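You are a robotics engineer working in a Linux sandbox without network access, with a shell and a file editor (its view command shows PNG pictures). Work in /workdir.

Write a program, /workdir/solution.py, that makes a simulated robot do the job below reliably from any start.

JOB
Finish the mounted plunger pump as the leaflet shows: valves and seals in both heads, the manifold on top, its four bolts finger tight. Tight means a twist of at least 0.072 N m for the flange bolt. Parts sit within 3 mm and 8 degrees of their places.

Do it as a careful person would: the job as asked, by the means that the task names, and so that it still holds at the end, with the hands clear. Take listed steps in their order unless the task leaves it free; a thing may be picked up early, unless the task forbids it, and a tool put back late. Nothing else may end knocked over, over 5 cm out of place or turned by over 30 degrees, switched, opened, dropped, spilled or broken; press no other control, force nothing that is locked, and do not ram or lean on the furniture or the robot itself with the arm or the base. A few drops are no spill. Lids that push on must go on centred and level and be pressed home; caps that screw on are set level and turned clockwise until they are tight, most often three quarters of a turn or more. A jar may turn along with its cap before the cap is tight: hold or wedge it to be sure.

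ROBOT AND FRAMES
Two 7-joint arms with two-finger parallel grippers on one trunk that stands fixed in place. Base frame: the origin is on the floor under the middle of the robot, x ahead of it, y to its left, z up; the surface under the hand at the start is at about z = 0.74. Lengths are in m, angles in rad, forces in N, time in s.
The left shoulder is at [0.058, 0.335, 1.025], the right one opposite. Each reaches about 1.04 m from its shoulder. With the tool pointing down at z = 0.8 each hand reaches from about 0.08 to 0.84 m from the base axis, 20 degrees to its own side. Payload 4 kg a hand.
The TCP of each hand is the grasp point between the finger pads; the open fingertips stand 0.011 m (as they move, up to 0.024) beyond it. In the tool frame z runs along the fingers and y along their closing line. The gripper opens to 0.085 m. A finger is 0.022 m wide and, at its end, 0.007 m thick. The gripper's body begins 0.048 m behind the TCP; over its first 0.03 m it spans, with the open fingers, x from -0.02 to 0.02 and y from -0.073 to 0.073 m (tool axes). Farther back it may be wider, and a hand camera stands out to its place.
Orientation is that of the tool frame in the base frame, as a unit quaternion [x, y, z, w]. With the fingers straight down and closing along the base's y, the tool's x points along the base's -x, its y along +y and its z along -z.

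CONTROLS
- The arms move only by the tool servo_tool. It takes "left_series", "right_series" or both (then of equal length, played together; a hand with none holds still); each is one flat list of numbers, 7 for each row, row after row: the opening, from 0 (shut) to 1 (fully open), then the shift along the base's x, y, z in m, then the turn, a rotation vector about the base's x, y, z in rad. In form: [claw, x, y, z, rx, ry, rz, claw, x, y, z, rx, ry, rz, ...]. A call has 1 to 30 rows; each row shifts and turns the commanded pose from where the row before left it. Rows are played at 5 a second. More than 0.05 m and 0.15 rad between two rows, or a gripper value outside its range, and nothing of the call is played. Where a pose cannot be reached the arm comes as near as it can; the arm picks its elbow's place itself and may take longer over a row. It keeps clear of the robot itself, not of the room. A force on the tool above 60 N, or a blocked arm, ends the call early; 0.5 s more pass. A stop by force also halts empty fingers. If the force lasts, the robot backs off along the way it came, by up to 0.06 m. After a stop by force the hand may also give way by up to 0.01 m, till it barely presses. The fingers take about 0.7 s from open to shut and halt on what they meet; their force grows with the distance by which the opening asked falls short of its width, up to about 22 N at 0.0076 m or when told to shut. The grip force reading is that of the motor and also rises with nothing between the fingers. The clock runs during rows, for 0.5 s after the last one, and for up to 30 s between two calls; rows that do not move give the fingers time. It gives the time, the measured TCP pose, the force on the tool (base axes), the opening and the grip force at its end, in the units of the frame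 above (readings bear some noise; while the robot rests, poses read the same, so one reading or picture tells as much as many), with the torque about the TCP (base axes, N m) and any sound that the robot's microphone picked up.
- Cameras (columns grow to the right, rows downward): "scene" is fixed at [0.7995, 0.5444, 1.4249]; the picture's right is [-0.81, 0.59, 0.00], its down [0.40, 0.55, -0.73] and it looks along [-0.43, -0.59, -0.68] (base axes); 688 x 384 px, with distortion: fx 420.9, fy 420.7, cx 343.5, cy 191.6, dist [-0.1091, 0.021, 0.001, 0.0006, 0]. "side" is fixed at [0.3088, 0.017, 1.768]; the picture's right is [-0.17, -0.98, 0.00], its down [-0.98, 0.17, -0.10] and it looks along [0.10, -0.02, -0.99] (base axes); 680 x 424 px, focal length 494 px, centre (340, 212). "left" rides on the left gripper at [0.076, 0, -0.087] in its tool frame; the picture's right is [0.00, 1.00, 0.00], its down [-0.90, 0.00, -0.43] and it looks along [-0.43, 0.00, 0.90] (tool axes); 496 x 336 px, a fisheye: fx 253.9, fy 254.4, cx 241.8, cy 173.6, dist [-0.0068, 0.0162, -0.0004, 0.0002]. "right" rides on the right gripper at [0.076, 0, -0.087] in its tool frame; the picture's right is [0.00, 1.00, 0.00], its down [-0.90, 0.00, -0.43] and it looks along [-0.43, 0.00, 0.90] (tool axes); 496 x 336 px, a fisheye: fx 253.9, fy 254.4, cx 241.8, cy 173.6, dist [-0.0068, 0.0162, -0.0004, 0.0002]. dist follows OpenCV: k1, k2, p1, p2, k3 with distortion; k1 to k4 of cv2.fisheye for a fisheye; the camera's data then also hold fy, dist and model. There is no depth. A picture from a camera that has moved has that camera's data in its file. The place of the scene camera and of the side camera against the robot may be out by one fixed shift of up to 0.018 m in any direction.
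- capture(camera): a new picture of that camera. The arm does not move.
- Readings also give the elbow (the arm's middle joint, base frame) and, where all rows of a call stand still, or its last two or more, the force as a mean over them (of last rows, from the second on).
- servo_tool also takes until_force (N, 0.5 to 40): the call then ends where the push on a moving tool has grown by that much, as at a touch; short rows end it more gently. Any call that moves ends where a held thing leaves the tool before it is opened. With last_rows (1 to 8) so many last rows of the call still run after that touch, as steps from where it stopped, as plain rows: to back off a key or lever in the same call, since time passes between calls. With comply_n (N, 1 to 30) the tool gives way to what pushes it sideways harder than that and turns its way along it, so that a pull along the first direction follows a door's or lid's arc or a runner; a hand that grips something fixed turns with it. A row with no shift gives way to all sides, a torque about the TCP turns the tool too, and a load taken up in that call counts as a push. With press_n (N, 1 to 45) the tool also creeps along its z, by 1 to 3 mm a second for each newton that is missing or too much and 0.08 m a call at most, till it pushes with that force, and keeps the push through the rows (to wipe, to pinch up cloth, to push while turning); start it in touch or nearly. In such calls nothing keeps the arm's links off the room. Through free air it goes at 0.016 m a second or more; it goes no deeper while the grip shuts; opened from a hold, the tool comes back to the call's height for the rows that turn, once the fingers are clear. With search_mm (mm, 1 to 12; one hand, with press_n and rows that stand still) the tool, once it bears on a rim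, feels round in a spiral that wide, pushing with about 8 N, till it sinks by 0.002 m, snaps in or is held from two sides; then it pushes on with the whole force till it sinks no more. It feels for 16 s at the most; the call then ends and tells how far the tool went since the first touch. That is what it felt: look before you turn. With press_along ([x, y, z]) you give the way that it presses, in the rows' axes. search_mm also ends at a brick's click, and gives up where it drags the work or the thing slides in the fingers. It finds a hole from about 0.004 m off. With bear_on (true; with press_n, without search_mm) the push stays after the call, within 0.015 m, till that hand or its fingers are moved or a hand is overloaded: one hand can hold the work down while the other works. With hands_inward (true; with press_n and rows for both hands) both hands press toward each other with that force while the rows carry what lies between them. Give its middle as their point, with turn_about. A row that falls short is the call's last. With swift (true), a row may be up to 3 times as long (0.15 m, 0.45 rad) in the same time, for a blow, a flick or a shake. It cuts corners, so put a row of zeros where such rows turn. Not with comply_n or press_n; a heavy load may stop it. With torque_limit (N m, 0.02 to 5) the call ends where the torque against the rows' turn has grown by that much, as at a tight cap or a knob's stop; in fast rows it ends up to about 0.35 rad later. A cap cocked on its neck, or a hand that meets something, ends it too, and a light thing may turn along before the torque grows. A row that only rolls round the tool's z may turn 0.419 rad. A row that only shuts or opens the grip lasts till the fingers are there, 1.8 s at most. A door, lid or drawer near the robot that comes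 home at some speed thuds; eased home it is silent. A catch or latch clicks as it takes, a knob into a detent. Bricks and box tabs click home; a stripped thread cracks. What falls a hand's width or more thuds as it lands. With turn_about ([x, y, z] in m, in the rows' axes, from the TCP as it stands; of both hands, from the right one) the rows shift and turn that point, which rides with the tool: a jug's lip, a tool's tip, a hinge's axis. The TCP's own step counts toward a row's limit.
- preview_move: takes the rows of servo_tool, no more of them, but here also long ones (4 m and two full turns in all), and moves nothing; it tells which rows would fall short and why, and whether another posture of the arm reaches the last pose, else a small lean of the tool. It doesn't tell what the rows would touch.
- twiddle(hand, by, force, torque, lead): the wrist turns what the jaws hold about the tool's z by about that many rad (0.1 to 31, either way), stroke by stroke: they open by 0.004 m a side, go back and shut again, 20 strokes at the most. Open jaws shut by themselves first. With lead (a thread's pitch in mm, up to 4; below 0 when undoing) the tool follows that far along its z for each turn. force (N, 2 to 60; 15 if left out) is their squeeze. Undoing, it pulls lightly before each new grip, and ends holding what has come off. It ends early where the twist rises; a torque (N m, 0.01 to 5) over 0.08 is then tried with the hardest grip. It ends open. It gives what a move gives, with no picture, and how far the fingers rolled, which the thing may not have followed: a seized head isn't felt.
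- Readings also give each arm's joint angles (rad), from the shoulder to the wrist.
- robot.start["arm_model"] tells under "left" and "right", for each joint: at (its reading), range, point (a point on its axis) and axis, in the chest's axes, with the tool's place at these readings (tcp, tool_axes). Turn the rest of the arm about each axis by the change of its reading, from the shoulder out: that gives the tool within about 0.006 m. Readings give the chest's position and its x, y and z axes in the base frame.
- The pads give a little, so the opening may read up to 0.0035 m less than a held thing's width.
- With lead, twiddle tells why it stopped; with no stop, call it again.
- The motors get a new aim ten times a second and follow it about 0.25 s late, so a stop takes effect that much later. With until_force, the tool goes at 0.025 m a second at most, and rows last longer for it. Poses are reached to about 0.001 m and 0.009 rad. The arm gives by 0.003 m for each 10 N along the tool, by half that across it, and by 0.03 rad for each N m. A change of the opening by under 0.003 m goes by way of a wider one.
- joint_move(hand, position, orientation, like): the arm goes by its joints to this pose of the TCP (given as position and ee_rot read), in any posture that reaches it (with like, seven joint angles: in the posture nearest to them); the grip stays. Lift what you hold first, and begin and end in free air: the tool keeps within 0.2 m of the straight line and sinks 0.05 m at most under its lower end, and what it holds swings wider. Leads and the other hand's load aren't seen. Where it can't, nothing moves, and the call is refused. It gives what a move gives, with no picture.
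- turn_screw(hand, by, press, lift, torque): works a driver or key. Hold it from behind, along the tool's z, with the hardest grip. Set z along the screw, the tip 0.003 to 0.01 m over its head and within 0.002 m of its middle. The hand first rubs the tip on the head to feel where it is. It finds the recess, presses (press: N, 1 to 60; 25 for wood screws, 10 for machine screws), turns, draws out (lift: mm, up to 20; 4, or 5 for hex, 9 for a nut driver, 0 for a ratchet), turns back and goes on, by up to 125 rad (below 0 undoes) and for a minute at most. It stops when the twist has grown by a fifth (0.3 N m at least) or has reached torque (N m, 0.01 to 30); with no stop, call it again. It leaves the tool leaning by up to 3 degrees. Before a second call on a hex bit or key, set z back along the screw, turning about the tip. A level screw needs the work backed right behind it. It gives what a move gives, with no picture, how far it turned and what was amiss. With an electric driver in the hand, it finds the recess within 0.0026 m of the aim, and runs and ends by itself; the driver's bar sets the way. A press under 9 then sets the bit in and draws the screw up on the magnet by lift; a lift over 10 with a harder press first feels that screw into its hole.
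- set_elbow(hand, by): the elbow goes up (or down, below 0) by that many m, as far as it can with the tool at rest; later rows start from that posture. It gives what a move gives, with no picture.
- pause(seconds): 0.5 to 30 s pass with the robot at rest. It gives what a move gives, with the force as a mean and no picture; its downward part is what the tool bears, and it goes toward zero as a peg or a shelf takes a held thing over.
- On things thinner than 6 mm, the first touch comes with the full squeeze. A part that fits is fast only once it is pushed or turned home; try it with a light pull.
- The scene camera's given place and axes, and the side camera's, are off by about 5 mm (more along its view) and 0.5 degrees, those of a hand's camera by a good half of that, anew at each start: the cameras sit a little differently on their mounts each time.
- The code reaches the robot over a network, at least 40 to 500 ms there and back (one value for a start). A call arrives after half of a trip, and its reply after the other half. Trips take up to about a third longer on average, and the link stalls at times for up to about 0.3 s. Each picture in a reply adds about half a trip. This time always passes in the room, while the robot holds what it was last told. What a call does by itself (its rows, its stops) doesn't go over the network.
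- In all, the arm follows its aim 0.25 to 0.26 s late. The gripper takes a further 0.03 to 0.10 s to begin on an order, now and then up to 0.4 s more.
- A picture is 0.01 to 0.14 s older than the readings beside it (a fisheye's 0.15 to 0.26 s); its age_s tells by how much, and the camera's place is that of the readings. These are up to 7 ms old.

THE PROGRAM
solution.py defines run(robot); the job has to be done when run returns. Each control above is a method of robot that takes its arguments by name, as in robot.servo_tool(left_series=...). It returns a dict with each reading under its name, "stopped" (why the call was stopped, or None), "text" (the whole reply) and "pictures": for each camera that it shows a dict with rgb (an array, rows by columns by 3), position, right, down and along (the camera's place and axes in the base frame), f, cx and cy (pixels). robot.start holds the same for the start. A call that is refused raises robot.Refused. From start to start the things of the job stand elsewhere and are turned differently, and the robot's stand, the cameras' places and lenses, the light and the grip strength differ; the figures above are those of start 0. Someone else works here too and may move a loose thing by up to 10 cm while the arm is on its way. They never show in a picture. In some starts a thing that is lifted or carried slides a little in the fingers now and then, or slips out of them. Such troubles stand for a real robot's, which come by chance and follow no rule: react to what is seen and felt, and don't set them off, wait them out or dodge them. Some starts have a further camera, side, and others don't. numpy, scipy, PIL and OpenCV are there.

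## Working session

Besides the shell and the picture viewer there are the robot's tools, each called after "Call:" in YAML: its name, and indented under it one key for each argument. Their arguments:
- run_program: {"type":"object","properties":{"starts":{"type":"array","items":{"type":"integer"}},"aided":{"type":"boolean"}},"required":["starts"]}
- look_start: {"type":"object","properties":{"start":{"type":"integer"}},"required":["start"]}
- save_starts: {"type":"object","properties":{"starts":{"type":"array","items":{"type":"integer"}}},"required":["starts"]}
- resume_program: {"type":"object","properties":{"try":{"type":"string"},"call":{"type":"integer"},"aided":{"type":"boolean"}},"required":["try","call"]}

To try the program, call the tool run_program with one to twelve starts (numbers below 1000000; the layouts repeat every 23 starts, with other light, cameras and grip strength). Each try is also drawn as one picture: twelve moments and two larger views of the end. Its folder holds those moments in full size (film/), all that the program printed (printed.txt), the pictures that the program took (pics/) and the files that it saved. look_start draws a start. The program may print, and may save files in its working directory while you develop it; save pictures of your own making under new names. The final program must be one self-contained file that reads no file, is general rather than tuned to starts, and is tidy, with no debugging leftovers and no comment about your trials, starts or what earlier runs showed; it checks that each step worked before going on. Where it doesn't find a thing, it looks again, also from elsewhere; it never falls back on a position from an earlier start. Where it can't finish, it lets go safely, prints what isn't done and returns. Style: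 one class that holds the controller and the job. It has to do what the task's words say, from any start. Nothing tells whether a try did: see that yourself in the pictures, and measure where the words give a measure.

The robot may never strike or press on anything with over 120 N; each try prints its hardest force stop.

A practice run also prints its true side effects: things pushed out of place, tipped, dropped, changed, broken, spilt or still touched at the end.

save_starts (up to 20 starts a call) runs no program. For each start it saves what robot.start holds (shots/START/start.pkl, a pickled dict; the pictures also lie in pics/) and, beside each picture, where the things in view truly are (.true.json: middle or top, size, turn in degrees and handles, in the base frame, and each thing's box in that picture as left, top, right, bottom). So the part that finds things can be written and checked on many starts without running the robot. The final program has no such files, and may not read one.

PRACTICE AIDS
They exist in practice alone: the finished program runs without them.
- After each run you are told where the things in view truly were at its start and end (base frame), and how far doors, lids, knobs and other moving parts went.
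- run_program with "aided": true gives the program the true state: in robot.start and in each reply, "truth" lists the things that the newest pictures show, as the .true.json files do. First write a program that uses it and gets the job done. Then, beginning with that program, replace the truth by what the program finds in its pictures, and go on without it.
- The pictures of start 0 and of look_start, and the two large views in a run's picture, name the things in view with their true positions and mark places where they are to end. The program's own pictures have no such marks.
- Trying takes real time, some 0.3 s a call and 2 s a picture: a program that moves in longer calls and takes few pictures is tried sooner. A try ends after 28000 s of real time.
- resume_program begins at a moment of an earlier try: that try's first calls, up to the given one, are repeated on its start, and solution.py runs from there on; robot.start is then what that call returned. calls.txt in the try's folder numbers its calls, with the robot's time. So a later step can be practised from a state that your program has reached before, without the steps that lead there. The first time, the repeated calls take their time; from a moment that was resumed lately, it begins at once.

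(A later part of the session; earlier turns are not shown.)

```bash
cd /workdir && ls && wc -l vis.py parts.py geo.py job.py && cat mk.sh && cat job.py
```

```text
base.py
cal.py
cal004.pkl
cal007.pkl
core.py
det0.txt
det1.txt
dev.py
drop.py
drop2.py
dump.py
dump.txt
e1.py
e2.py
e3.py
e4.py
e5.py
e6.py
e7.py
ed.py
ex1.py
ex2.py
ex3.py
ex4.py
f0.txt
f1.txt
fake.py
fit2.py
geo.py
geo_old.py
hook.py
job.py
job_old.py
jv.py
land.py
lay.py
lv.py
mk.py
mk.sh
mont.py
ov.sh
ov2.sh
parts.py
pics
pm.py
pm2.py
pm3.py
runs
shots
slips.py
solution.py
sp.py
start0
t.py
t1.py
t10.py
t11.py
t12.py
t13.py
t14.py
t15.py
t16.py
t17.py
t18.py
t19.py
t2.py
t20.py
t21.py
t22.py
t23.py
t24.py
t25.py
t26.py
t27.py
t28.py
t29.py
t3.py
t30.py
t31.py
t32.py
t33.py
t34.py
t35.py
t36.py
t37.py
t38.py
t39.py
t4.py
t40.py
t41.py
t42.py
t43.py
t44.py
t45.py
t46.py
t5.py
t6.py
t7.py
t8.py
t9.py
v1
v2
v3
v4
vis.py
  372 vis.py
  209 parts.py
  606 geo.py
  690 job.py
 1877 total
cd /workdir; cat vis.py parts.py geo.py job.py > core.py; cat core.py hook.py > solution.py; python3 -c "import core"


# ---------------------------------------------------------------- the job

HEADS = (-HEAD_OFFSET, HEAD_OFFSET)
STEPS = [*((kind, 0, y) for kind in ("blue", "white", "seal") for y in HEADS), ("manifold", 0, 0),
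         *(("bolt", x, y) for y in HEADS for x in (HOLE_OFFSET, -HOLE_OFFSET))]
NAMES = {"blue": "blue suction valve", "white": "white delivery valve", "seal": "port seal",
         "manifold": "manifold", "bolt": "flange bolt", "block": "bolt block"}
NAMES.update({kind: f"{kind.split()[0]} {NAMES[upright(kind)]}" for kind in SIZES if kind not in NAMES})
WORK_CENTRE, WORK_HALF = (0.55, 0.0), (0.32, 0.7)
INNER_STATIONS = [(0.5, 0.33, -0.11), (0.36, 0.33, -0.11), (0.36, 0.11, -0.33),
                  (0.5, 0.11, -0.33), (0.64, 0.11, -0.33), (0.64, 0.33, -0.11)]
OUTER_STATIONS = [(0.58, 0.52, -0.52), (0.45, 0.55, -0.55), (0.32, 0.55, -0.55)]
POSTURE = [0.0, 0.25, 0.0, 1.5, 0.0, 1.4, 2.55]
ATTEMPTS = 6
OUT_OF_REACH = 11.0
# The cost of a grip above which room is made first, and the cost of moving a thing out of the way.
AWKWARD = {"manifold": 4.0, "bolt": 4.5, "blue": 8.0, "white": 8.0, "seal": 8.0}
BOTHER = {"manifold": 5.0, "bolt": 2.0, "blue": 3.0, "white": 3.0}


class PumpJob:
    """Finishes the plunger pump with the two hands and their cameras."""

    def __init__(self, robot):
        self.robot = robot
        self.state = dict(robot.start)
        self.opening = dict.fromkeys(SIDE, STROKE)
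        self.lag = dict.fromkeys(SIDE, np.zeros(3))
        self.mounts = dict.fromkeys(SIDE, np.zeros(6))
        self.active = "right"
        self.held = None
        self.pump = None
        self.unsure = True
        self.measured = False
        self.fixed = [Record(kind="trunk", pose=np.array([0, 0, TABLE, 0]))]
        self.loose = []
        self.doubtful = []
        self.missed = []
        self.fitted = []
        self.tight = []

    # ---- moving

    def call(self, control, **arguments):
        try:
            reply = getattr(self.robot, control)(**arguments)
        except self.robot.Refused as refusal:
            raise RuntimeError(f"{control} was refused: {refusal}") from refusal
        self.state.update(reply)
        if reply.get("stopped"):
            self.lag = dict.fromkeys(SIDE, np.zeros(3))
        return reply

    def pose(self, hand):
        axes = Rotation.from_quat(self.state[f"{hand}_ee_rot"]).as_matrix()
        pose = np.r_[self.state[f"{hand}_position"] + TIP * axes[:, 2],
                     np.arctan2(-axes[0, 1], axes[1, 1]), np.arctan2(-axes[2, 0], -axes[2, 2])]
        wrist = wrist_offset(hand, pose)
        middle = np.arctan2(wrist[1], wrist[0]) + 2.8 * SIDE[hand]
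        pose[3] = middle + wrapped(pose[3] - middle)
        return pose

    def hands(self):
        return {hand: self.pose(hand) for hand in SIDE}

    def rows(self, hand, path):
        """Rows for servo_tool. They count from the last aim, which the measured pose misses by the lag."""
        axes = tool_axes(path)
        points = np.vstack([self.state[f"{hand}_position"] + self.lag[hand], path[:, :3] - TIP * axes[..., 2]])
        turns = Rotation.concatenate([Rotation.from_quat(self.state[f"{hand}_ee_rot"]), Rotation.from_matrix(axes)])
        return np.c_[np.full(len(path), self.opening[hand] / STROKE), np.diff(points, axis=0),
                     (turns[1:] * turns[:-1].inv()).as_rotvec()]

    def move(self, stops, step=0.04, **options):
        """Take each hand along straight lines through its stops. Returns why it ended early, or None."""
        while any(len(ahead) for ahead in stops.values()):
            paths = {hand: np.vstack(between([self.pose(hand), *ahead], step, 0.135))
                     for hand, ahead in stops.items() if len(ahead)}
            count = min(max(map(len, paths.values())), 30)
            played = {hand: path[np.minimum(np.arange(count), len(path) - 1)] for hand, path in paths.items()}
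            series = {f"{hand}_series": self.rows(hand, path).ravel().tolist() for hand, path in played.items()}
            stopped = self.call("servo_tool", **series, **options)["stopped"]
            if stopped:
                return stopped
            for hand, path in played.items():
                self.lag[hand] = 0.75 * np.clip((path[-1] - self.pose(hand))[:3], -0.004, 0.004)
            stops = {hand: path[30:] for hand, path in paths.items()}
        return None

    def glide(self, stops):
        """Move through free air, coming to rest at each stop, and check that the hands arrive."""
        for _ in range(2):
            stopped = self.move({hand: np.repeat(ahead, 3, axis=0) for hand, ahead in stops.items()})
            if stopped:
                raise RuntimeError(f"a move ended early ({stopped})")
            stops = {hand: ahead[-1:] for hand, ahead in stops.items()
                     if np.linalg.norm((self.pose(hand) - ahead[-1])[:3]) > 0.008}
        if stops:
            raise RuntimeError("a hand did not arrive")

    def feel(self, goal, force):
        """Go slowly to goal or till the hand meets that force. Returns how far short of goal it ends."""
        way = (goal - self.pose(self.active))[:3]
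        self.move({self.active: [goal, goal]}, step=0.005, until_force=force)
        return (goal - self.pose(self.active))[:3] @ way / (np.linalg.norm(way) + 1e-9)

    def still(self, rows, **options):
        row = [self.opening[self.active] / STROKE, 0, 0, 0, 0, 0, 0]
        return self.call("servo_tool", **{f"{self.active}_series": row * rows}, **options)

    def width(self):
        return self.state[f"{self.active}_grip_width"]

    def set_opening(self, opening):
        self.opening[self.active] = opening
        self.still(1)

    def roll(self, opening, by, **options):
        """Set the opening, then turn the upright hand by that yaw. Returns why it ended early, or None."""
        self.opening[self.active] = opening
        count = int(abs(by) / 0.4) + 1
        rows = np.zeros((count + 1, 7))
        rows[:, 0], rows[1:, 4:] = opening / STROKE, -by / count * tool_axes(self.pose(self.active))[:, 2]
        return self.call("servo_tool", **{f"{self.active}_series": rows.ravel().tolist()}, **options)["stopped"]

    def maps(self, *left_out):
        things = [thing for thing in self.fixed + self.loose + self.fitted
                  if not any(thing is other for other in left_out)]
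        return {**height_maps(things), "missed": self.missed}

    def body(self, hand):
        """Points on a hand and on what it holds."""
        points = gripper_points(round(max(self.opening[hand], self.state[f"{hand}_grip_width"]), 3))
        if self.held and hand == self.held.grip.hand:
            return np.vstack([points, load_points(self.held.thing.kind, self.held.grip)])
        return points

    def above(self, hand, pose, maps):
        """The lowest pose over this one from which the hand may travel."""
        return raised(pose, lift_needed(maps, pose, self.body(hand))[0])

    def route(self, hand, goal, maps):
        here = self.pose(hand)
        start = self.above(hand, here, maps)
        stops = find_route(hand, start, goal, self.body(hand), maps)
        return stops if stops is None or start[2] == here[2] else [start, *stops]

    def take_over(self, hand):
        """Make this the working hand, with the other one out of its way."""
        if hand != self.active:
            self.park()
            self.active = hand

    def travel(self, goal, maps):
        stops = self.route(self.active, goal, maps)
        if stops is None:
            raise RuntimeError(f"the {self.active} hand finds no free way")
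        self.glide({self.active: stops or [goal]})

    def hover(self, hand, opening, pose):
        """Bring the hand over a pose, at that opening."""
        self.take_over(hand)
        maps = self.maps()
        if abs(opening - self.opening[hand]) > 0.001:
            self.glide({hand: [self.above(hand, self.pose(hand), maps)]})
        self.opening[hand] = opening
        self.travel(self.above(hand, pose, maps), maps)

    def parking(self, hand):
        side = SIDE[hand]
        return np.array([0.35, 0.45 * side, 0.98, side * np.clip(side * self.pose(hand)[3], 0.9, 4), 0])

    def park(self):
        self.travel(self.parking(self.active), self.maps())

    def unfold(self, hand):
        """Bring an arm into the posture that its reach is reckoned for."""
        axes = tool_axes(np.array([0, 0, 0, 0.6 * SIDE[hand], 0]))
        self.call("joint_move", hand=hand, position=[0.45, 0.33 * SIDE[hand], 1.08],
                  orientation=Rotation.from_matrix(axes).as_quat().tolist(), like=POSTURE)
        self.lag[hand] = np.zeros(3)

    def untwist(self):
        """Unfold the working arm if its wrist has flipped over, as it may when the hand leans far outward."""
        if abs(self.state[f"{self.active}_joint angles"][4]) > 1.6:
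            self.park()
            self.unfold(self.active)

    # ---- looking

    def capture(self, hand):
        picture = self.call("capture", camera=hand)["pictures"][hand]
        return make_view(picture, hand, self.state[f"{hand}_grip_width"])

    def mounted(self, views):
        return [remounted(view, self.mounts[view.hand]) for view in views]

    def look(self, hand, point, yaw=None, earlier=(), farther=0.0, maps=None):
        """A picture of the point, taken near that yaw if possible and from elsewhere than the earlier ones."""
        self.take_over(hand)
        maps, near = maps or self.maps(), self.pose(hand)
        near[3:] = near[3] if yaw is None else yaw, 0
        poses = look_poses(hand, point[:3], maps, self.body(hand), near, [view.eye for view in earlier], farther)
        for pose, _ in zip(poses, range(6)):
            if self.route(hand, pose, maps) is not None:
                self.travel(pose, maps)
                return self.capture(hand)
        raise RuntimeError(f"the {hand} hand finds no place to look from")

    def overview(self, stations):
        """Pictures from high above; a station gives x and the y of the left and of the right hand."""
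        self.park()
        views = []
        for x, *sideways in stations:
            goals = {}
            for hand, y in zip(SIDE, sideways):
                self.opening[hand] = 0.034
                bearing = np.arctan2(y - SHOULDER[hand][1], x - SHOULDER[hand][0])
                goals[hand] = [np.array([x, y, 1.026, SIDE[hand] * max(SIDE[hand] * bearing + 0.15, 0), 0])]
            self.move(goals)
            self.move(goals)
            views += [self.capture(hand) for hand in SIDE]
        self.glide({hand: [self.parking(hand)] for hand in SIDE})
        return views

    def on_pump(self, x, y, height=0.0):
        return self.pump.pose + np.r_[turned([x, y, height], self.pump.pose[3]), 0]

    def find_pump(self, views):
        """Find the pump and the leaflet in the overview; returns whether the pump was there."""
        pose, score = max((find_flange_pair([view for view in views if view.hand == hand], HEAD_OUTLINE,
                                            (*WORK_CENTRE, FLANGE), WORK_HALF) for hand in SIDE), key=lambda f: f[1])
        print('#pump', pose.round(4), round(score, 2))
        if score < 0.22:
            return False
        pose, self.mounts, _ = calibrate(views, pose)
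        self.pump = Record(kind="pump", pose=right_way_round(self.mounted(views), pose, (*HOSE_END, -0.027), 0.0115))
        self.fixed[1:] = [self.pump, Record(kind="edges", pose=self.on_pump(0, 0, KERB - FLANGE))]
        pose, score = find_leaflet(self.mounted(views), (*WORK_CENTRE, TABLE), WORK_HALF)
        print('#leaflet', pose.round(4), round(score, 2))
        if score > 0.4:
            self.fixed.append(Record(kind="leaflet", pose=pose))
        return True

    def measure_pump(self, views):
        """Find the pump, then look at its heads from near, turning each hand, to fix its pose and the cameras'."""
        if not self.find_pump(views) and not self.find_pump(views + self.overview(OUTER_STATIONS)):
            raise RuntimeError("the pump was not found")
        close = []
        for hand, head in zip(SIDE, sorted(flange_middles(self.pump.pose), key=lambda head: -head[1])):
            for yaw in (0.5, 1.8, 3.1, 3.1, 1.8):
                earlier = [view for view in close[-2:] if view.hand == hand]
                close.append(self.look(hand, head, SIDE[hand] * yaw, earlier))
        self.pump.pose, self.mounts, found = calibrate(views + close, self.pump.pose)
        print('#pump', self.pump.pose.round(4), [(m * 1000).round(1) for m in self.mounts.values()], (found[-10:] * 100).astype(int))
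        self.measured = np.median(found[len(views):].reshape(len(SIDE), -1), axis=1).min() > 0.5
        if not self.measured:
            raise RuntimeError("the pictures of the pump do not agree")
        return close

    def spare(self, kind):
        """The loose things of a kind, in any posture."""
        return [thing for thing in self.loose if upright(thing.kind) == kind]

    def wanted(self, kind):
        """How many parts of a kind are still to be fitted."""
        return sum(step[0] == kind for step in STEPS[len(self.fitted):])

    def read_table(self, views):
        """List the loose things that the views show; returns whether all that is still needed is surely among them."""
        views, centre, half = self.mounted(views), self.on_pump(-0.02, 0)[:2], (0.29, 0.6)
        large, seen = [], []
        for kind, outline, top, yaws in (("block", BLOCK_OUTLINE, BLOCK_TOP, np.radians(np.arange(-45, 45, 3))),
                                         ("dish", arc(0.083, 120), TABLE + 0.013, [0.0])):
            pose, score = find_outline(views, outline, (*centre, top), half, yaws)
            print('#', kind, pose.round(4), round(score, 2))
            if score > 0.3:
                large.append(Record(kind=kind, pose=pose))
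        if self.wanted("manifold"):
            pose, score = find_flange_pair(views, MANIFOLD_OUTLINE, (*centre, TABLE + MANIFOLD.rest), half)
            print('#manifold', pose.round(4), round(score, 2))
< truncated lines 396-505 >
...sts = seat_poses(seat, grip, maps)
        costs = np.where(reach_slack(grip.hand, poses) > 0, np.minimum(costs, 20), np.inf)
        goal = poses[np.argmin(costs + effort(self.pose(grip.hand), poses))]
        self.travel(self.above(grip.hand, goal, maps), maps)
        if not self.holds(seat.kind, grip.width):
            raise RuntimeError(f"the {NAMES[seat.kind]} slipped out of the fingers")
        self.feel(goal, 4)
        return goal

    def insert(self, seat):
        """Put the held thing into its seat, feeling for it where the thing comes down on the rim."""
        for search in (3, 6, 10):
            goal = self.lower(seat)
            print('#insert', ((self.pose(self.active) - goal) * 1000).round(1))
            if self.pose(self.active)[2] > goal[2] + 0.0025:
                r = self.still(3, press_n=4, search_mm=search, press_along=[0, 0, -1])
                print('#search', ((self.pose(self.active) - goal) * 1000).round(1), (r['stopped'] or '')[28:90])
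            if self.pose(self.active)[2] < goal[2] + 0.004:
                if seat.kind == "bolt":
                    seat.pose[3] = goal[3] - np.pi / 2 + np.pi / 6 * (self.width() > 0.0142)
                self.release()
                return
        raise RuntimeError(f"the {NAMES[seat.kind]} does not go in")

    def carry(self, plan):
        """Take a thing to its seat as planned, tipping it on the way if the seat is for another posture."""
        thing, seat = plan.thing, plan.seat
        self.pick(plan)
        if thing.kind != seat.kind:
            plan.grip = tipped(thing.kind, plan.grip)
            thing.kind, thing.pose = seat.kind, seat.pose
        if seat.floor > TABLE:
            self.insert(seat)
        else:
            self.lower(seat)
            self.release()

    def put_down(self):
        """Free the hand after a mishap: what it still holds goes back where it came from."""
        if self.held and self.holds(self.held.thing.kind, self.held.grip.width):
            thing = self.held.thing
            self.lower(Record(kind=thing.kind, pose=thing.pose, floor=TABLE))
            self.loose.append(thing)
        self.held = None
        if self.opening[self.active] == 0:
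            self.set_opening(min(self.width() + 0.007, STROKE))

    def slide(self, thing):
        """Draw a thing out of a tight spot without lifting it."""
        plan = self.prepared(thing, lambda: plan_slide(thing, self.maps(thing), self.hands()))
        self.pick(plan)
        start = self.pose(self.active)
        self.feel(start + (*plan.shift[:2], 0.0007, 0, 0), 15)
        thing.pose = thing.pose + (*(self.pose(self.active) - start)[:2], 0, 0)
        print('#slid', plan.shift, thing.pose)
        self.release()
        self.loose.append(thing)
        self.untwist()

    def places(self, thing, kind, avoid=()):
        """Seats at which a thing can wait as that kind.

        A bolt stands in one of the block's empty holes, or lies on the way there; others rest on bare table nearby.
        """
        if kind != "bolt":
            ends = [thing, *(self.spare("block") if kind == "fallen bolt" else [])]
            return free_places(thing, kind, np.mean([end.pose[:2] for end in ends], 0), self.maps(thing), avoid)
        holes = [np.r_[block.pose[:2] + turned(hole, block.pose[3]), BLOCK_TOP + 0.02, 0]
                 for block in self.spare("block") for hole in BLOCK_HOLES]
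        return [Record(kind="bolt", pose=hole, floor=BLOCK_TOP) for hole in holes
                if all(np.linalg.norm((bolt.pose - hole)[:2]) > 0.01 for bolt in self.spare("bolt"))]

    def put_away(self, thing, kind, avoid=()):
        """Move a thing to where it waits as that kind, easy to take and clear of the points to avoid."""
        for block in self.spare("block") if kind == "bolt" else []:
            self.locate(nearer_hand(block.pose), block)
        places = self.places(thing, kind, avoid)
        if not places:
            raise RuntimeError(f"there is no place to put the {NAMES[thing.kind]}")
        plan = self.prepared(thing, lambda: self.plan([thing], places))
        self.carry(plan)
        thing.pose = plan.seat.pose
        self.loose.append(thing)
        self.untwist()

    def recover(self, part):
        """Take a dropped part one step on: tip it toward upright or, if the hand has no room to, lay it out afresh."""
        kind = TIPPED.get(part.kind)
        if kind and any(self.plan([part], [place]).cost < OUT_OF_REACH for place in self.places(part, kind)):
            self.put_away(part, kind)
            return
        lifting = self.plan([part], [part])
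        if lifting.cost < OUT_OF_REACH or not self.make_room(lifting):
            self.put_away(part, part.kind)

    def make_room(self, plan):
        """Ease an awkward grip by moving other things away or sliding the thing aside; returns whether it did."""
        def easiest(gone):
            maps = self.maps(thing, *gone)
            return min(plan_carry(thing, plan.seat, maps, self.hands()), plan_slide(thing, maps, self.hands()),
                       key=lambda way: way.cost)

        thing = plan.thing
        movable = [other for other in self.loose if other is not thing and other.kind in BOTHER
                   and other.pose[2] < TABLE + 0.045 and gap_between(thing, other) < 0.12
                   and self.plan([other], [other]).cost < np.inf]
        gone, best = movable, easiest(movable)
        for other in sorted(movable, key=lambda other: -BOTHER[other.kind]):
            fewer = [each for each in gone if each is not other]
            trial = easiest(fewer)
            if trial.cost <= best.cost + BOTHER[other.kind]:
                gone, best = fewer, trial
        print('#room', round(plan.cost, 1), round(best.cost, 1), [other.kind for other in gone], hasattr(best, "shift"))
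        if best.cost + sum(BOTHER[other.kind] for other in gone) >= plan.cost:
            return False
        for other in gone:
            self.put_away(other, other.kind, low_points(best))
        if hasattr(best, "shift"):
            self.slide(thing)
        return True

    def stow_covered_bolts(self, manifold_seat):
        """Stand those bolts in the block that the fitted manifold would hang over."""
        hole = Record(kind="bolt", pose=self.on_pump(HOLE_OFFSET, -HEAD_OFFSET, PARTS["bolt"].seat), floor=FLANGE)
        later = height_maps([*self.fixed, *self.spare("block"), manifold_seat])
        for bolt in self.spare("bolt"):
            cost = plan_carry(bolt, hole, later, self.hands()).cost
            if cost > AWKWARD["bolt"] and any(self.plan([bolt], [place]).cost < cost - 1
                                              for place in self.places(bolt, "bolt")):
                self.put_away(bolt, "bolt")

    def fetch(self, thing, seat):
        """Bring a thing to a seat on the pump, after standing it up or making room around it if need be."""
        planner = partial(self.plan, [thing], [seat])
        plan = self.prepared(thing, planner)
        for _ in range(ATTEMPTS):
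            if thing.kind != seat.kind:
                self.recover(thing)
                plan = self.prepared(thing, planner)
        if thing.kind == seat.kind and plan.cost > AWKWARD[seat.kind] and self.make_room(plan):
            plan = self.prepared(thing, planner)
        self.carry(plan)

    # ---- checking

    def touch(self, point, opening=0.0, force=5, yaw=None):
        """Press the fingertips on a point; returns how far above it they come to rest (-0.005 if on nothing)."""
        plan = plan_touch(point, opening, self.maps(), self.hands(), yaw)
        if plan.cost == np.inf:
            raise RuntimeError("a seat cannot be reached")
        self.hover(plan.hand, opening, raised(plan.pose, 0.012))
        height = self.feel(raised(plan.pose, -0.005), force) - 0.005
        print('#touch', round(height * 1000, 1))
        return height

    def inspect(self, seat):
        """Press a part home and check it. Returns its pose, or None if the seat is empty."""
        self.fitted.append(seat)
        try:
            return self.inspect_manifold(seat) if seat.kind == "manifold" else self.inspect_part(seat)
        finally:
            self.fitted.pop()

    def inspect_part(self, seat):
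        if seat.kind == "blue":
            high = self.touch(np.r_[seat.pose[:2], FLANGE])
            if high > 0.0015:
                return np.r_[seat.pose[:2], FLANGE + high, 0]
            view, = self.mounted([self.look(self.active, np.r_[seat.pose[:2], FLANGE])])
            print('#blue', share_like(view, "blue", seat.pose))
            return seat.pose if share_like(view, "blue", seat.pose) > 0.4 else None
        if seat.kind == "seal":
            high = self.touch(seat.pose, 0.0215)
            high = max(high, self.touch(seat.pose, 0.0215, yaw=self.pose(self.active)[3] + np.pi / 2))
        else:
            high = self.touch(seat.pose)
        return seat.pose + (0, 0, high, 0) if high > -0.003 else None

    def inspect_manifold(self, seat):
        highs, views = [], []
        for end in flange_middles(seat.pose):
            highs.append(self.touch(end + (0, 0, 0.0005), force=10))
            for _ in range(2):
                views.append(self.look(self.active, end, earlier=views[-1:]))
        found = locate_manifold(self.mounted(views), seat.pose + (0, 0, np.mean(highs), 0), 0.001)
        print('#seated', None if found is None else ((found.pose - seat.pose) * 1000).round(1))
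        if found is None or min(highs) < -0.003:
            return None
        return np.r_[found.pose[:2], seat.pose[2] + max(highs), found.pose[3]]

    # ---- the steps

    def fit(self, kind, x, y):
        """Fit a part at that place of the pump, a bolt at that place of the manifold; one that sits badly is reset."""
        base = next(thing.pose for thing in self.fixed + self.fitted
                    if thing.kind == ("manifold" if kind == "bolt" else "pump"))
        pose = np.r_[base[:2] + turned([x, y], base[3]), FLANGE + SIZES[kind].seat, base[3]]
        seat = Record(kind=kind, pose=pose, floor=FLANGE)
        pose = self.inspect(seat) if kind in self.doubtful else None
        if pose is None:
            if not self.spare(kind):
                raise RuntimeError(f"no {NAMES[kind]} is to be seen")
            if kind == "manifold":
                self.stow_covered_bolts(seat)
            self.fetch(self.plan(self.spare(kind), [seat]).thing, seat)
            pose = self.inspect(seat)
        for _ in range(2):
            if pose is not None and not is_seated(pose, seat):
                print(f"Trying again: the {NAMES[kind]} sits badly.")
                self.loose.append(Record(kind=kind if kind in ("manifold", "bolt") else f"askew {kind}", pose=pose))
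                self.fetch(self.loose[-1], seat)
                pose = self.inspect(seat)
        if pose is None or not is_seated(pose, seat):
            raise RuntimeError(f"the {NAMES[kind]} is not in its seat")
        seat.pose = np.r_[pose[:2], seat.pose[2], pose[3]]
        self.fitted.append(seat)

    def screw_down(self, bolt):
        """Turn a bolt clockwise, stroke by stroke, till two grips in a row meet the twist of a tight bolt."""
        plan = plan_strokes(bolt, self.maps(bolt))
        if plan.cost == np.inf:
            raise RuntimeError("a bolt cannot be reached")
        opening, flat, last = PARTS["bolt"].width + 0.009, np.pi / 3, plan.pose[3] - plan.stroke
        print('#strokes', plan.hand, plan.pose.round(3), round(plan.stroke, 2), round(plan.cost, 2))
        self.hover(plan.hand, opening, plan.pose)
        if self.feel(plan.pose, 4) > 0.003:
            raise RuntimeError("the fingers met something on the way to a bolt")
        yaw, total, stops, top = plan.pose[3], 0.0, 0, bolt.pose[2]
        while total < 60:
            stopped = self.roll(0.0, min(last - yaw, -0.5), torque_limit=TWIST)
            by = yaw - self.pose(plan.hand)[3]
            total += by
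            print('#stroke', round(by, 2), round(total, 1), self.width(), self.state[f"{plan.hand}_wrist_torque"], self.state[f"{plan.hand}_wrist_force"], ((self.pose(plan.hand) - plan.pose)[:3] * 1000).round(1), stopped and stopped[28:70])
            if not self.holds("bolt", PARTS["bolt"].width):
                raise RuntimeError("a bolt is not between the fingers")
            stops = (stops + 1 if by < 0.6 else 1) if stopped else 0
            if stops == 2:
                break
            back = flat * np.floor((plan.pose[3] - yaw + by + 0.1) / flat)
            yaw += back - by
            self.roll(opening, back)
            sunk = min(PITCH * total / (2 * np.pi), top - FLANGE - PARTS["bolt"].seat + THREAD)
            self.move({plan.hand: [np.r_[plan.pose[:2], plan.pose[2] - sunk, yaw, 0]]})
        self.set_opening(opening)
        bolt.pose[3] = self.pose(plan.hand)[3] - np.pi / 2
        return stops == 2

    def tighten(self, bolt):
        """Screw a bolt down and feel that its head has come down on the flange."""
        home = FLANGE + PARTS["bolt"].seat - THREAD
        for _ in range(3):
            twisted = self.screw_down(bolt)
            bolt.pose[2] = home
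            bolt.pose[2] += self.touch(bolt.pose[:3])
            if twisted and abs(bolt.pose[2] - home) < 0.0015:
                self.tight.append(bolt)
                return
        raise RuntimeError("a flange bolt is not tight")

    def persist(self, step, *arguments):
        """Do a step. After a mishap, free the hand, look the table over anew and do it again."""
        for _ in range(ATTEMPTS):
            try:
                if self.unsure:
                    self.put_down()
                    self.untwist()
                    self.survey()
                    self.unsure = False
                return step(*arguments)
            except RuntimeError as trouble:
                print(f"Trouble: {trouble}.")
                self.unsure = True
        raise RuntimeError("too many attempts at one step")

    def assemble(self):
        for hand in sorted(SIDE, key=lambda hand: SIDE[hand] * self.state[f"{hand}_position"][1]):
            self.unfold(hand)
        for step in STEPS:
            self.persist(self.fit, *step)
        for bolt in [seat for seat in self.fitted if seat.kind == "bolt"]:
            self.persist(self.tighten, bolt)

    def run(self):
        try:
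            self.assemble()
            print("The pump is finished.")
        except RuntimeError as trouble:
            unfitted = ", ".join(NAMES[kind] for kind, *_ in STEPS[len(self.fitted):]) or "nothing"
            print(f"Not finished ({trouble}). Still to fit: {unfitted}. Bolts not tight: {4 - len(self.tight)}.")
        try:
            self.put_down()
            self.park()
        except RuntimeError as trouble:
            print(f"The hand is not clear: {trouble}.")


def run(robot):
    PumpJob(robot).run()
```

```bash
cd /workdir && sed -n 250,375p job.py
```

```text
            raise RuntimeError("the pump was not found")
        close = []
        for hand, head in zip(SIDE, sorted(flange_middles(self.pump.pose), key=lambda head: -head[1])):
            for yaw in (0.5, 1.8, 3.1, 3.1, 1.8):
                earlier = [view for view in close[-2:] if view.hand == hand]
                close.append(self.look(hand, head, SIDE[hand] * yaw, earlier))
        self.pump.pose, self.mounts, found = calibrate(views + close, self.pump.pose)
        print('#pump', self.pump.pose.round(4), [(m * 1000).round(1) for m in self.mounts.values()], (found[-10:] * 100).astype(int))
        self.measured = np.median(found[len(views):].reshape(len(SIDE), -1), axis=1).min() > 0.5
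        if not self.measured:
            raise RuntimeError("the pictures of the pump do not agree")
        return close

    def spare(self, kind):
        """The loose things of a kind, in any posture."""
        return [thing for thing in self.loose if upright(thing.kind) == kind]

    def wanted(self, kind):
        """How many parts of a kind are still to be fitted."""
        return sum(step[0] == kind for step in STEPS[len(self.fitted):])

    def read_table(self, views):
        """List the loose things that the views show; returns whether all that is still needed is surely among them."""
        views, centre, half = self.mounted(views), self.on_pump(-0.02, 0)[:2], (0.29, 0.6)
        large, seen = [], []
        for kind, outline, top, yaws in (("block", BLOCK_OUTLINE, BLOCK_TOP, np.radians(np.arange(-45, 45, 3))),
                                         ("dish", arc(0.083, 120), TABLE + 0.013, [0.0])):
            pose, score = find_outline(views, outline, (*centre, top), half, yaws)
            print('#', kind, pose.round(4), round(score, 2))
            if score > 0.3:
                large.append(Record(kind=kind, pose=pose))
        if self.wanted("manifold"):
            pose, score = find_flange_pair(views, MANIFOLD_OUTLINE, (*centre, TABLE + MANIFOLD.rest), half)
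            print('#manifold', pose.round(4), round(score, 2))
            if score > 0.22:
                large.append(Record(kind="manifold", pose=right_way_round(views, pose, (0, KNOB, 0.024), 0.0158)))
        maps = height_maps(self.fixed + self.fitted + large)
        self.doubtful = list(PARTS)
        for tried in (slice(1), slice(1, None)):
            for kind in self.doubtful:
                for posture, top in postures(kind, TABLE + 0.001)[tried]:
                    seen += find_parts(views, posture, top, centre, half, maps)
            self.loose = large + choose_parts(seen, {kind: self.wanted(kind) for kind in PARTS})
            print('#parts', *[f'{p.kind} {p.pose[:2].round(3)} {p.score:.2f}' for p in self.loose[len(large):]])
            self.doubtful = [kind for kind in PARTS
                             if sum(part.score > 0.5 for part in self.spare(kind)) < self.wanted(kind)]
        if self.wanted("manifold") and not self.spare("manifold"):
            self.doubtful.append("manifold")
        return not self.doubtful

    def survey(self):
        """Find everything on the table, looking from more places as long as something is missing."""
        views = self.overview(INNER_STATIONS)
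        if not self.measured:
            views += self.measure_pump(views)
        if self.read_table(views):
            return
        views += self.overview(OUTER_STATIONS)
        if self.read_table(views):
            return
        for side in (-1, 1):
            for x, y in ((0.07, 0.08), (0, 0.18), (-0.06, 0.12), (-0.13, 0.07)):
                spot = self.on_pump(x, side * y, -0.07)
                views.append(self.look(nearer_hand(spot), spot, farther=0.08))
        self.read_table(views)

    def locate(self, hand, thing, yaw=None):
        """Look at a thing from near, from more places if need be, and correct its pose and posture."""
        if thing.kind in ASKEW and thing.pose[2] > LOOSE_TOP:
            return
        maps, views = self.maps(thing), []
        for last in (False, False, True):
            if thing.kind == "manifold":
                for end in flange_middles(thing.pose):
                    views.append(self.look(hand, end, yaw, views[-2:-1], farther=0.03))
                found = locate_manifold(self.mounted(views), thing.pose, 0.0003)
            else:
                for _ in range(1 if views else 2):
                    views.append(self.look(hand, thing.pose, yaw, views, maps=maps))
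                found = (locate_block(self.mounted(views), thing.pose) if thing.kind == "block"
                         else locate_part(self.mounted(views), thing, maps))
            print('#located', thing.kind, None if found is None else (found.pose.round(4), ((found.pose - thing.pose)[:3] * 1000).round(1), found.kind))
            if found and (last or found.kind not in ASKEW):
                thing.kind, thing.pose = found.kind, found.pose
                return
        raise RuntimeError(f"the {NAMES[thing.kind]} is not where it was")

    # ---- handling

    def plan(self, things, seats):
        """The cheapest way to take one of the things to one of the seats."""
        plans = []
        for thing in things:
            maps = self.maps(thing)
            plans += [plan_carry(thing, seat, maps, self.hands()) for seat in seats]
        return min(plans, key=lambda plan: plan.cost)

    def prepared(self, thing, planner):
        """What the planner makes of a thing once the hand that is to take it has looked at it from near."""
        plan = planner()
        if plan.cost < np.inf:
            self.locate(plan.grip.hand, thing, plan.pose[3])
        else:
            self.locate(nearer_hand(thing.pose), thing)
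        return planner()

    def pick(self, plan):
        """Take the planned grip, and note where on the thing the fingers came to lie."""
        thing = plan.thing
        if plan.cost == np.inf:
            raise RuntimeError(f"the {NAMES[thing.kind]} cannot be reached")
        grip = plan.grip
        print('#plan', thing.kind.replace(' ', '_'), round(plan.cost, 2), plan.pose.round(3), *[v if isinstance(v, str) else f'{k[0]}{float(v):.3f}' for k, v in vars(grip).items()])
        self.hover(grip.hand, grip.opening, plan.entry)
        if not is_still_there(*self.mounted([self.capture(grip.hand)]), thing, self.maps(thing)):
            raise RuntimeError(f"the {NAMES[thing.kind]} has been moved")
        sideways = not np.allclose(plan.entry, plan.pose)
        arrived = self.feel(plan.entry, 4) < 0.004 and (not sideways or self.feel(plan.pose, 10) < 0.003)
        if arrived:
            self.set_opening(0.0)
        print('#at pick', ((self.pose(grip.hand) - plan.pose) * 1000).round(1), self.width())
        if not (arrived and self.holds(thing.kind, grip.width)):
            self.missed.append(plan.pose)
            self.set_opening(grip.opening)
            if sideways:
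                self.feel(np.r_[plan.entry[:2], self.pose(grip.hand)[2:]], 15)
```

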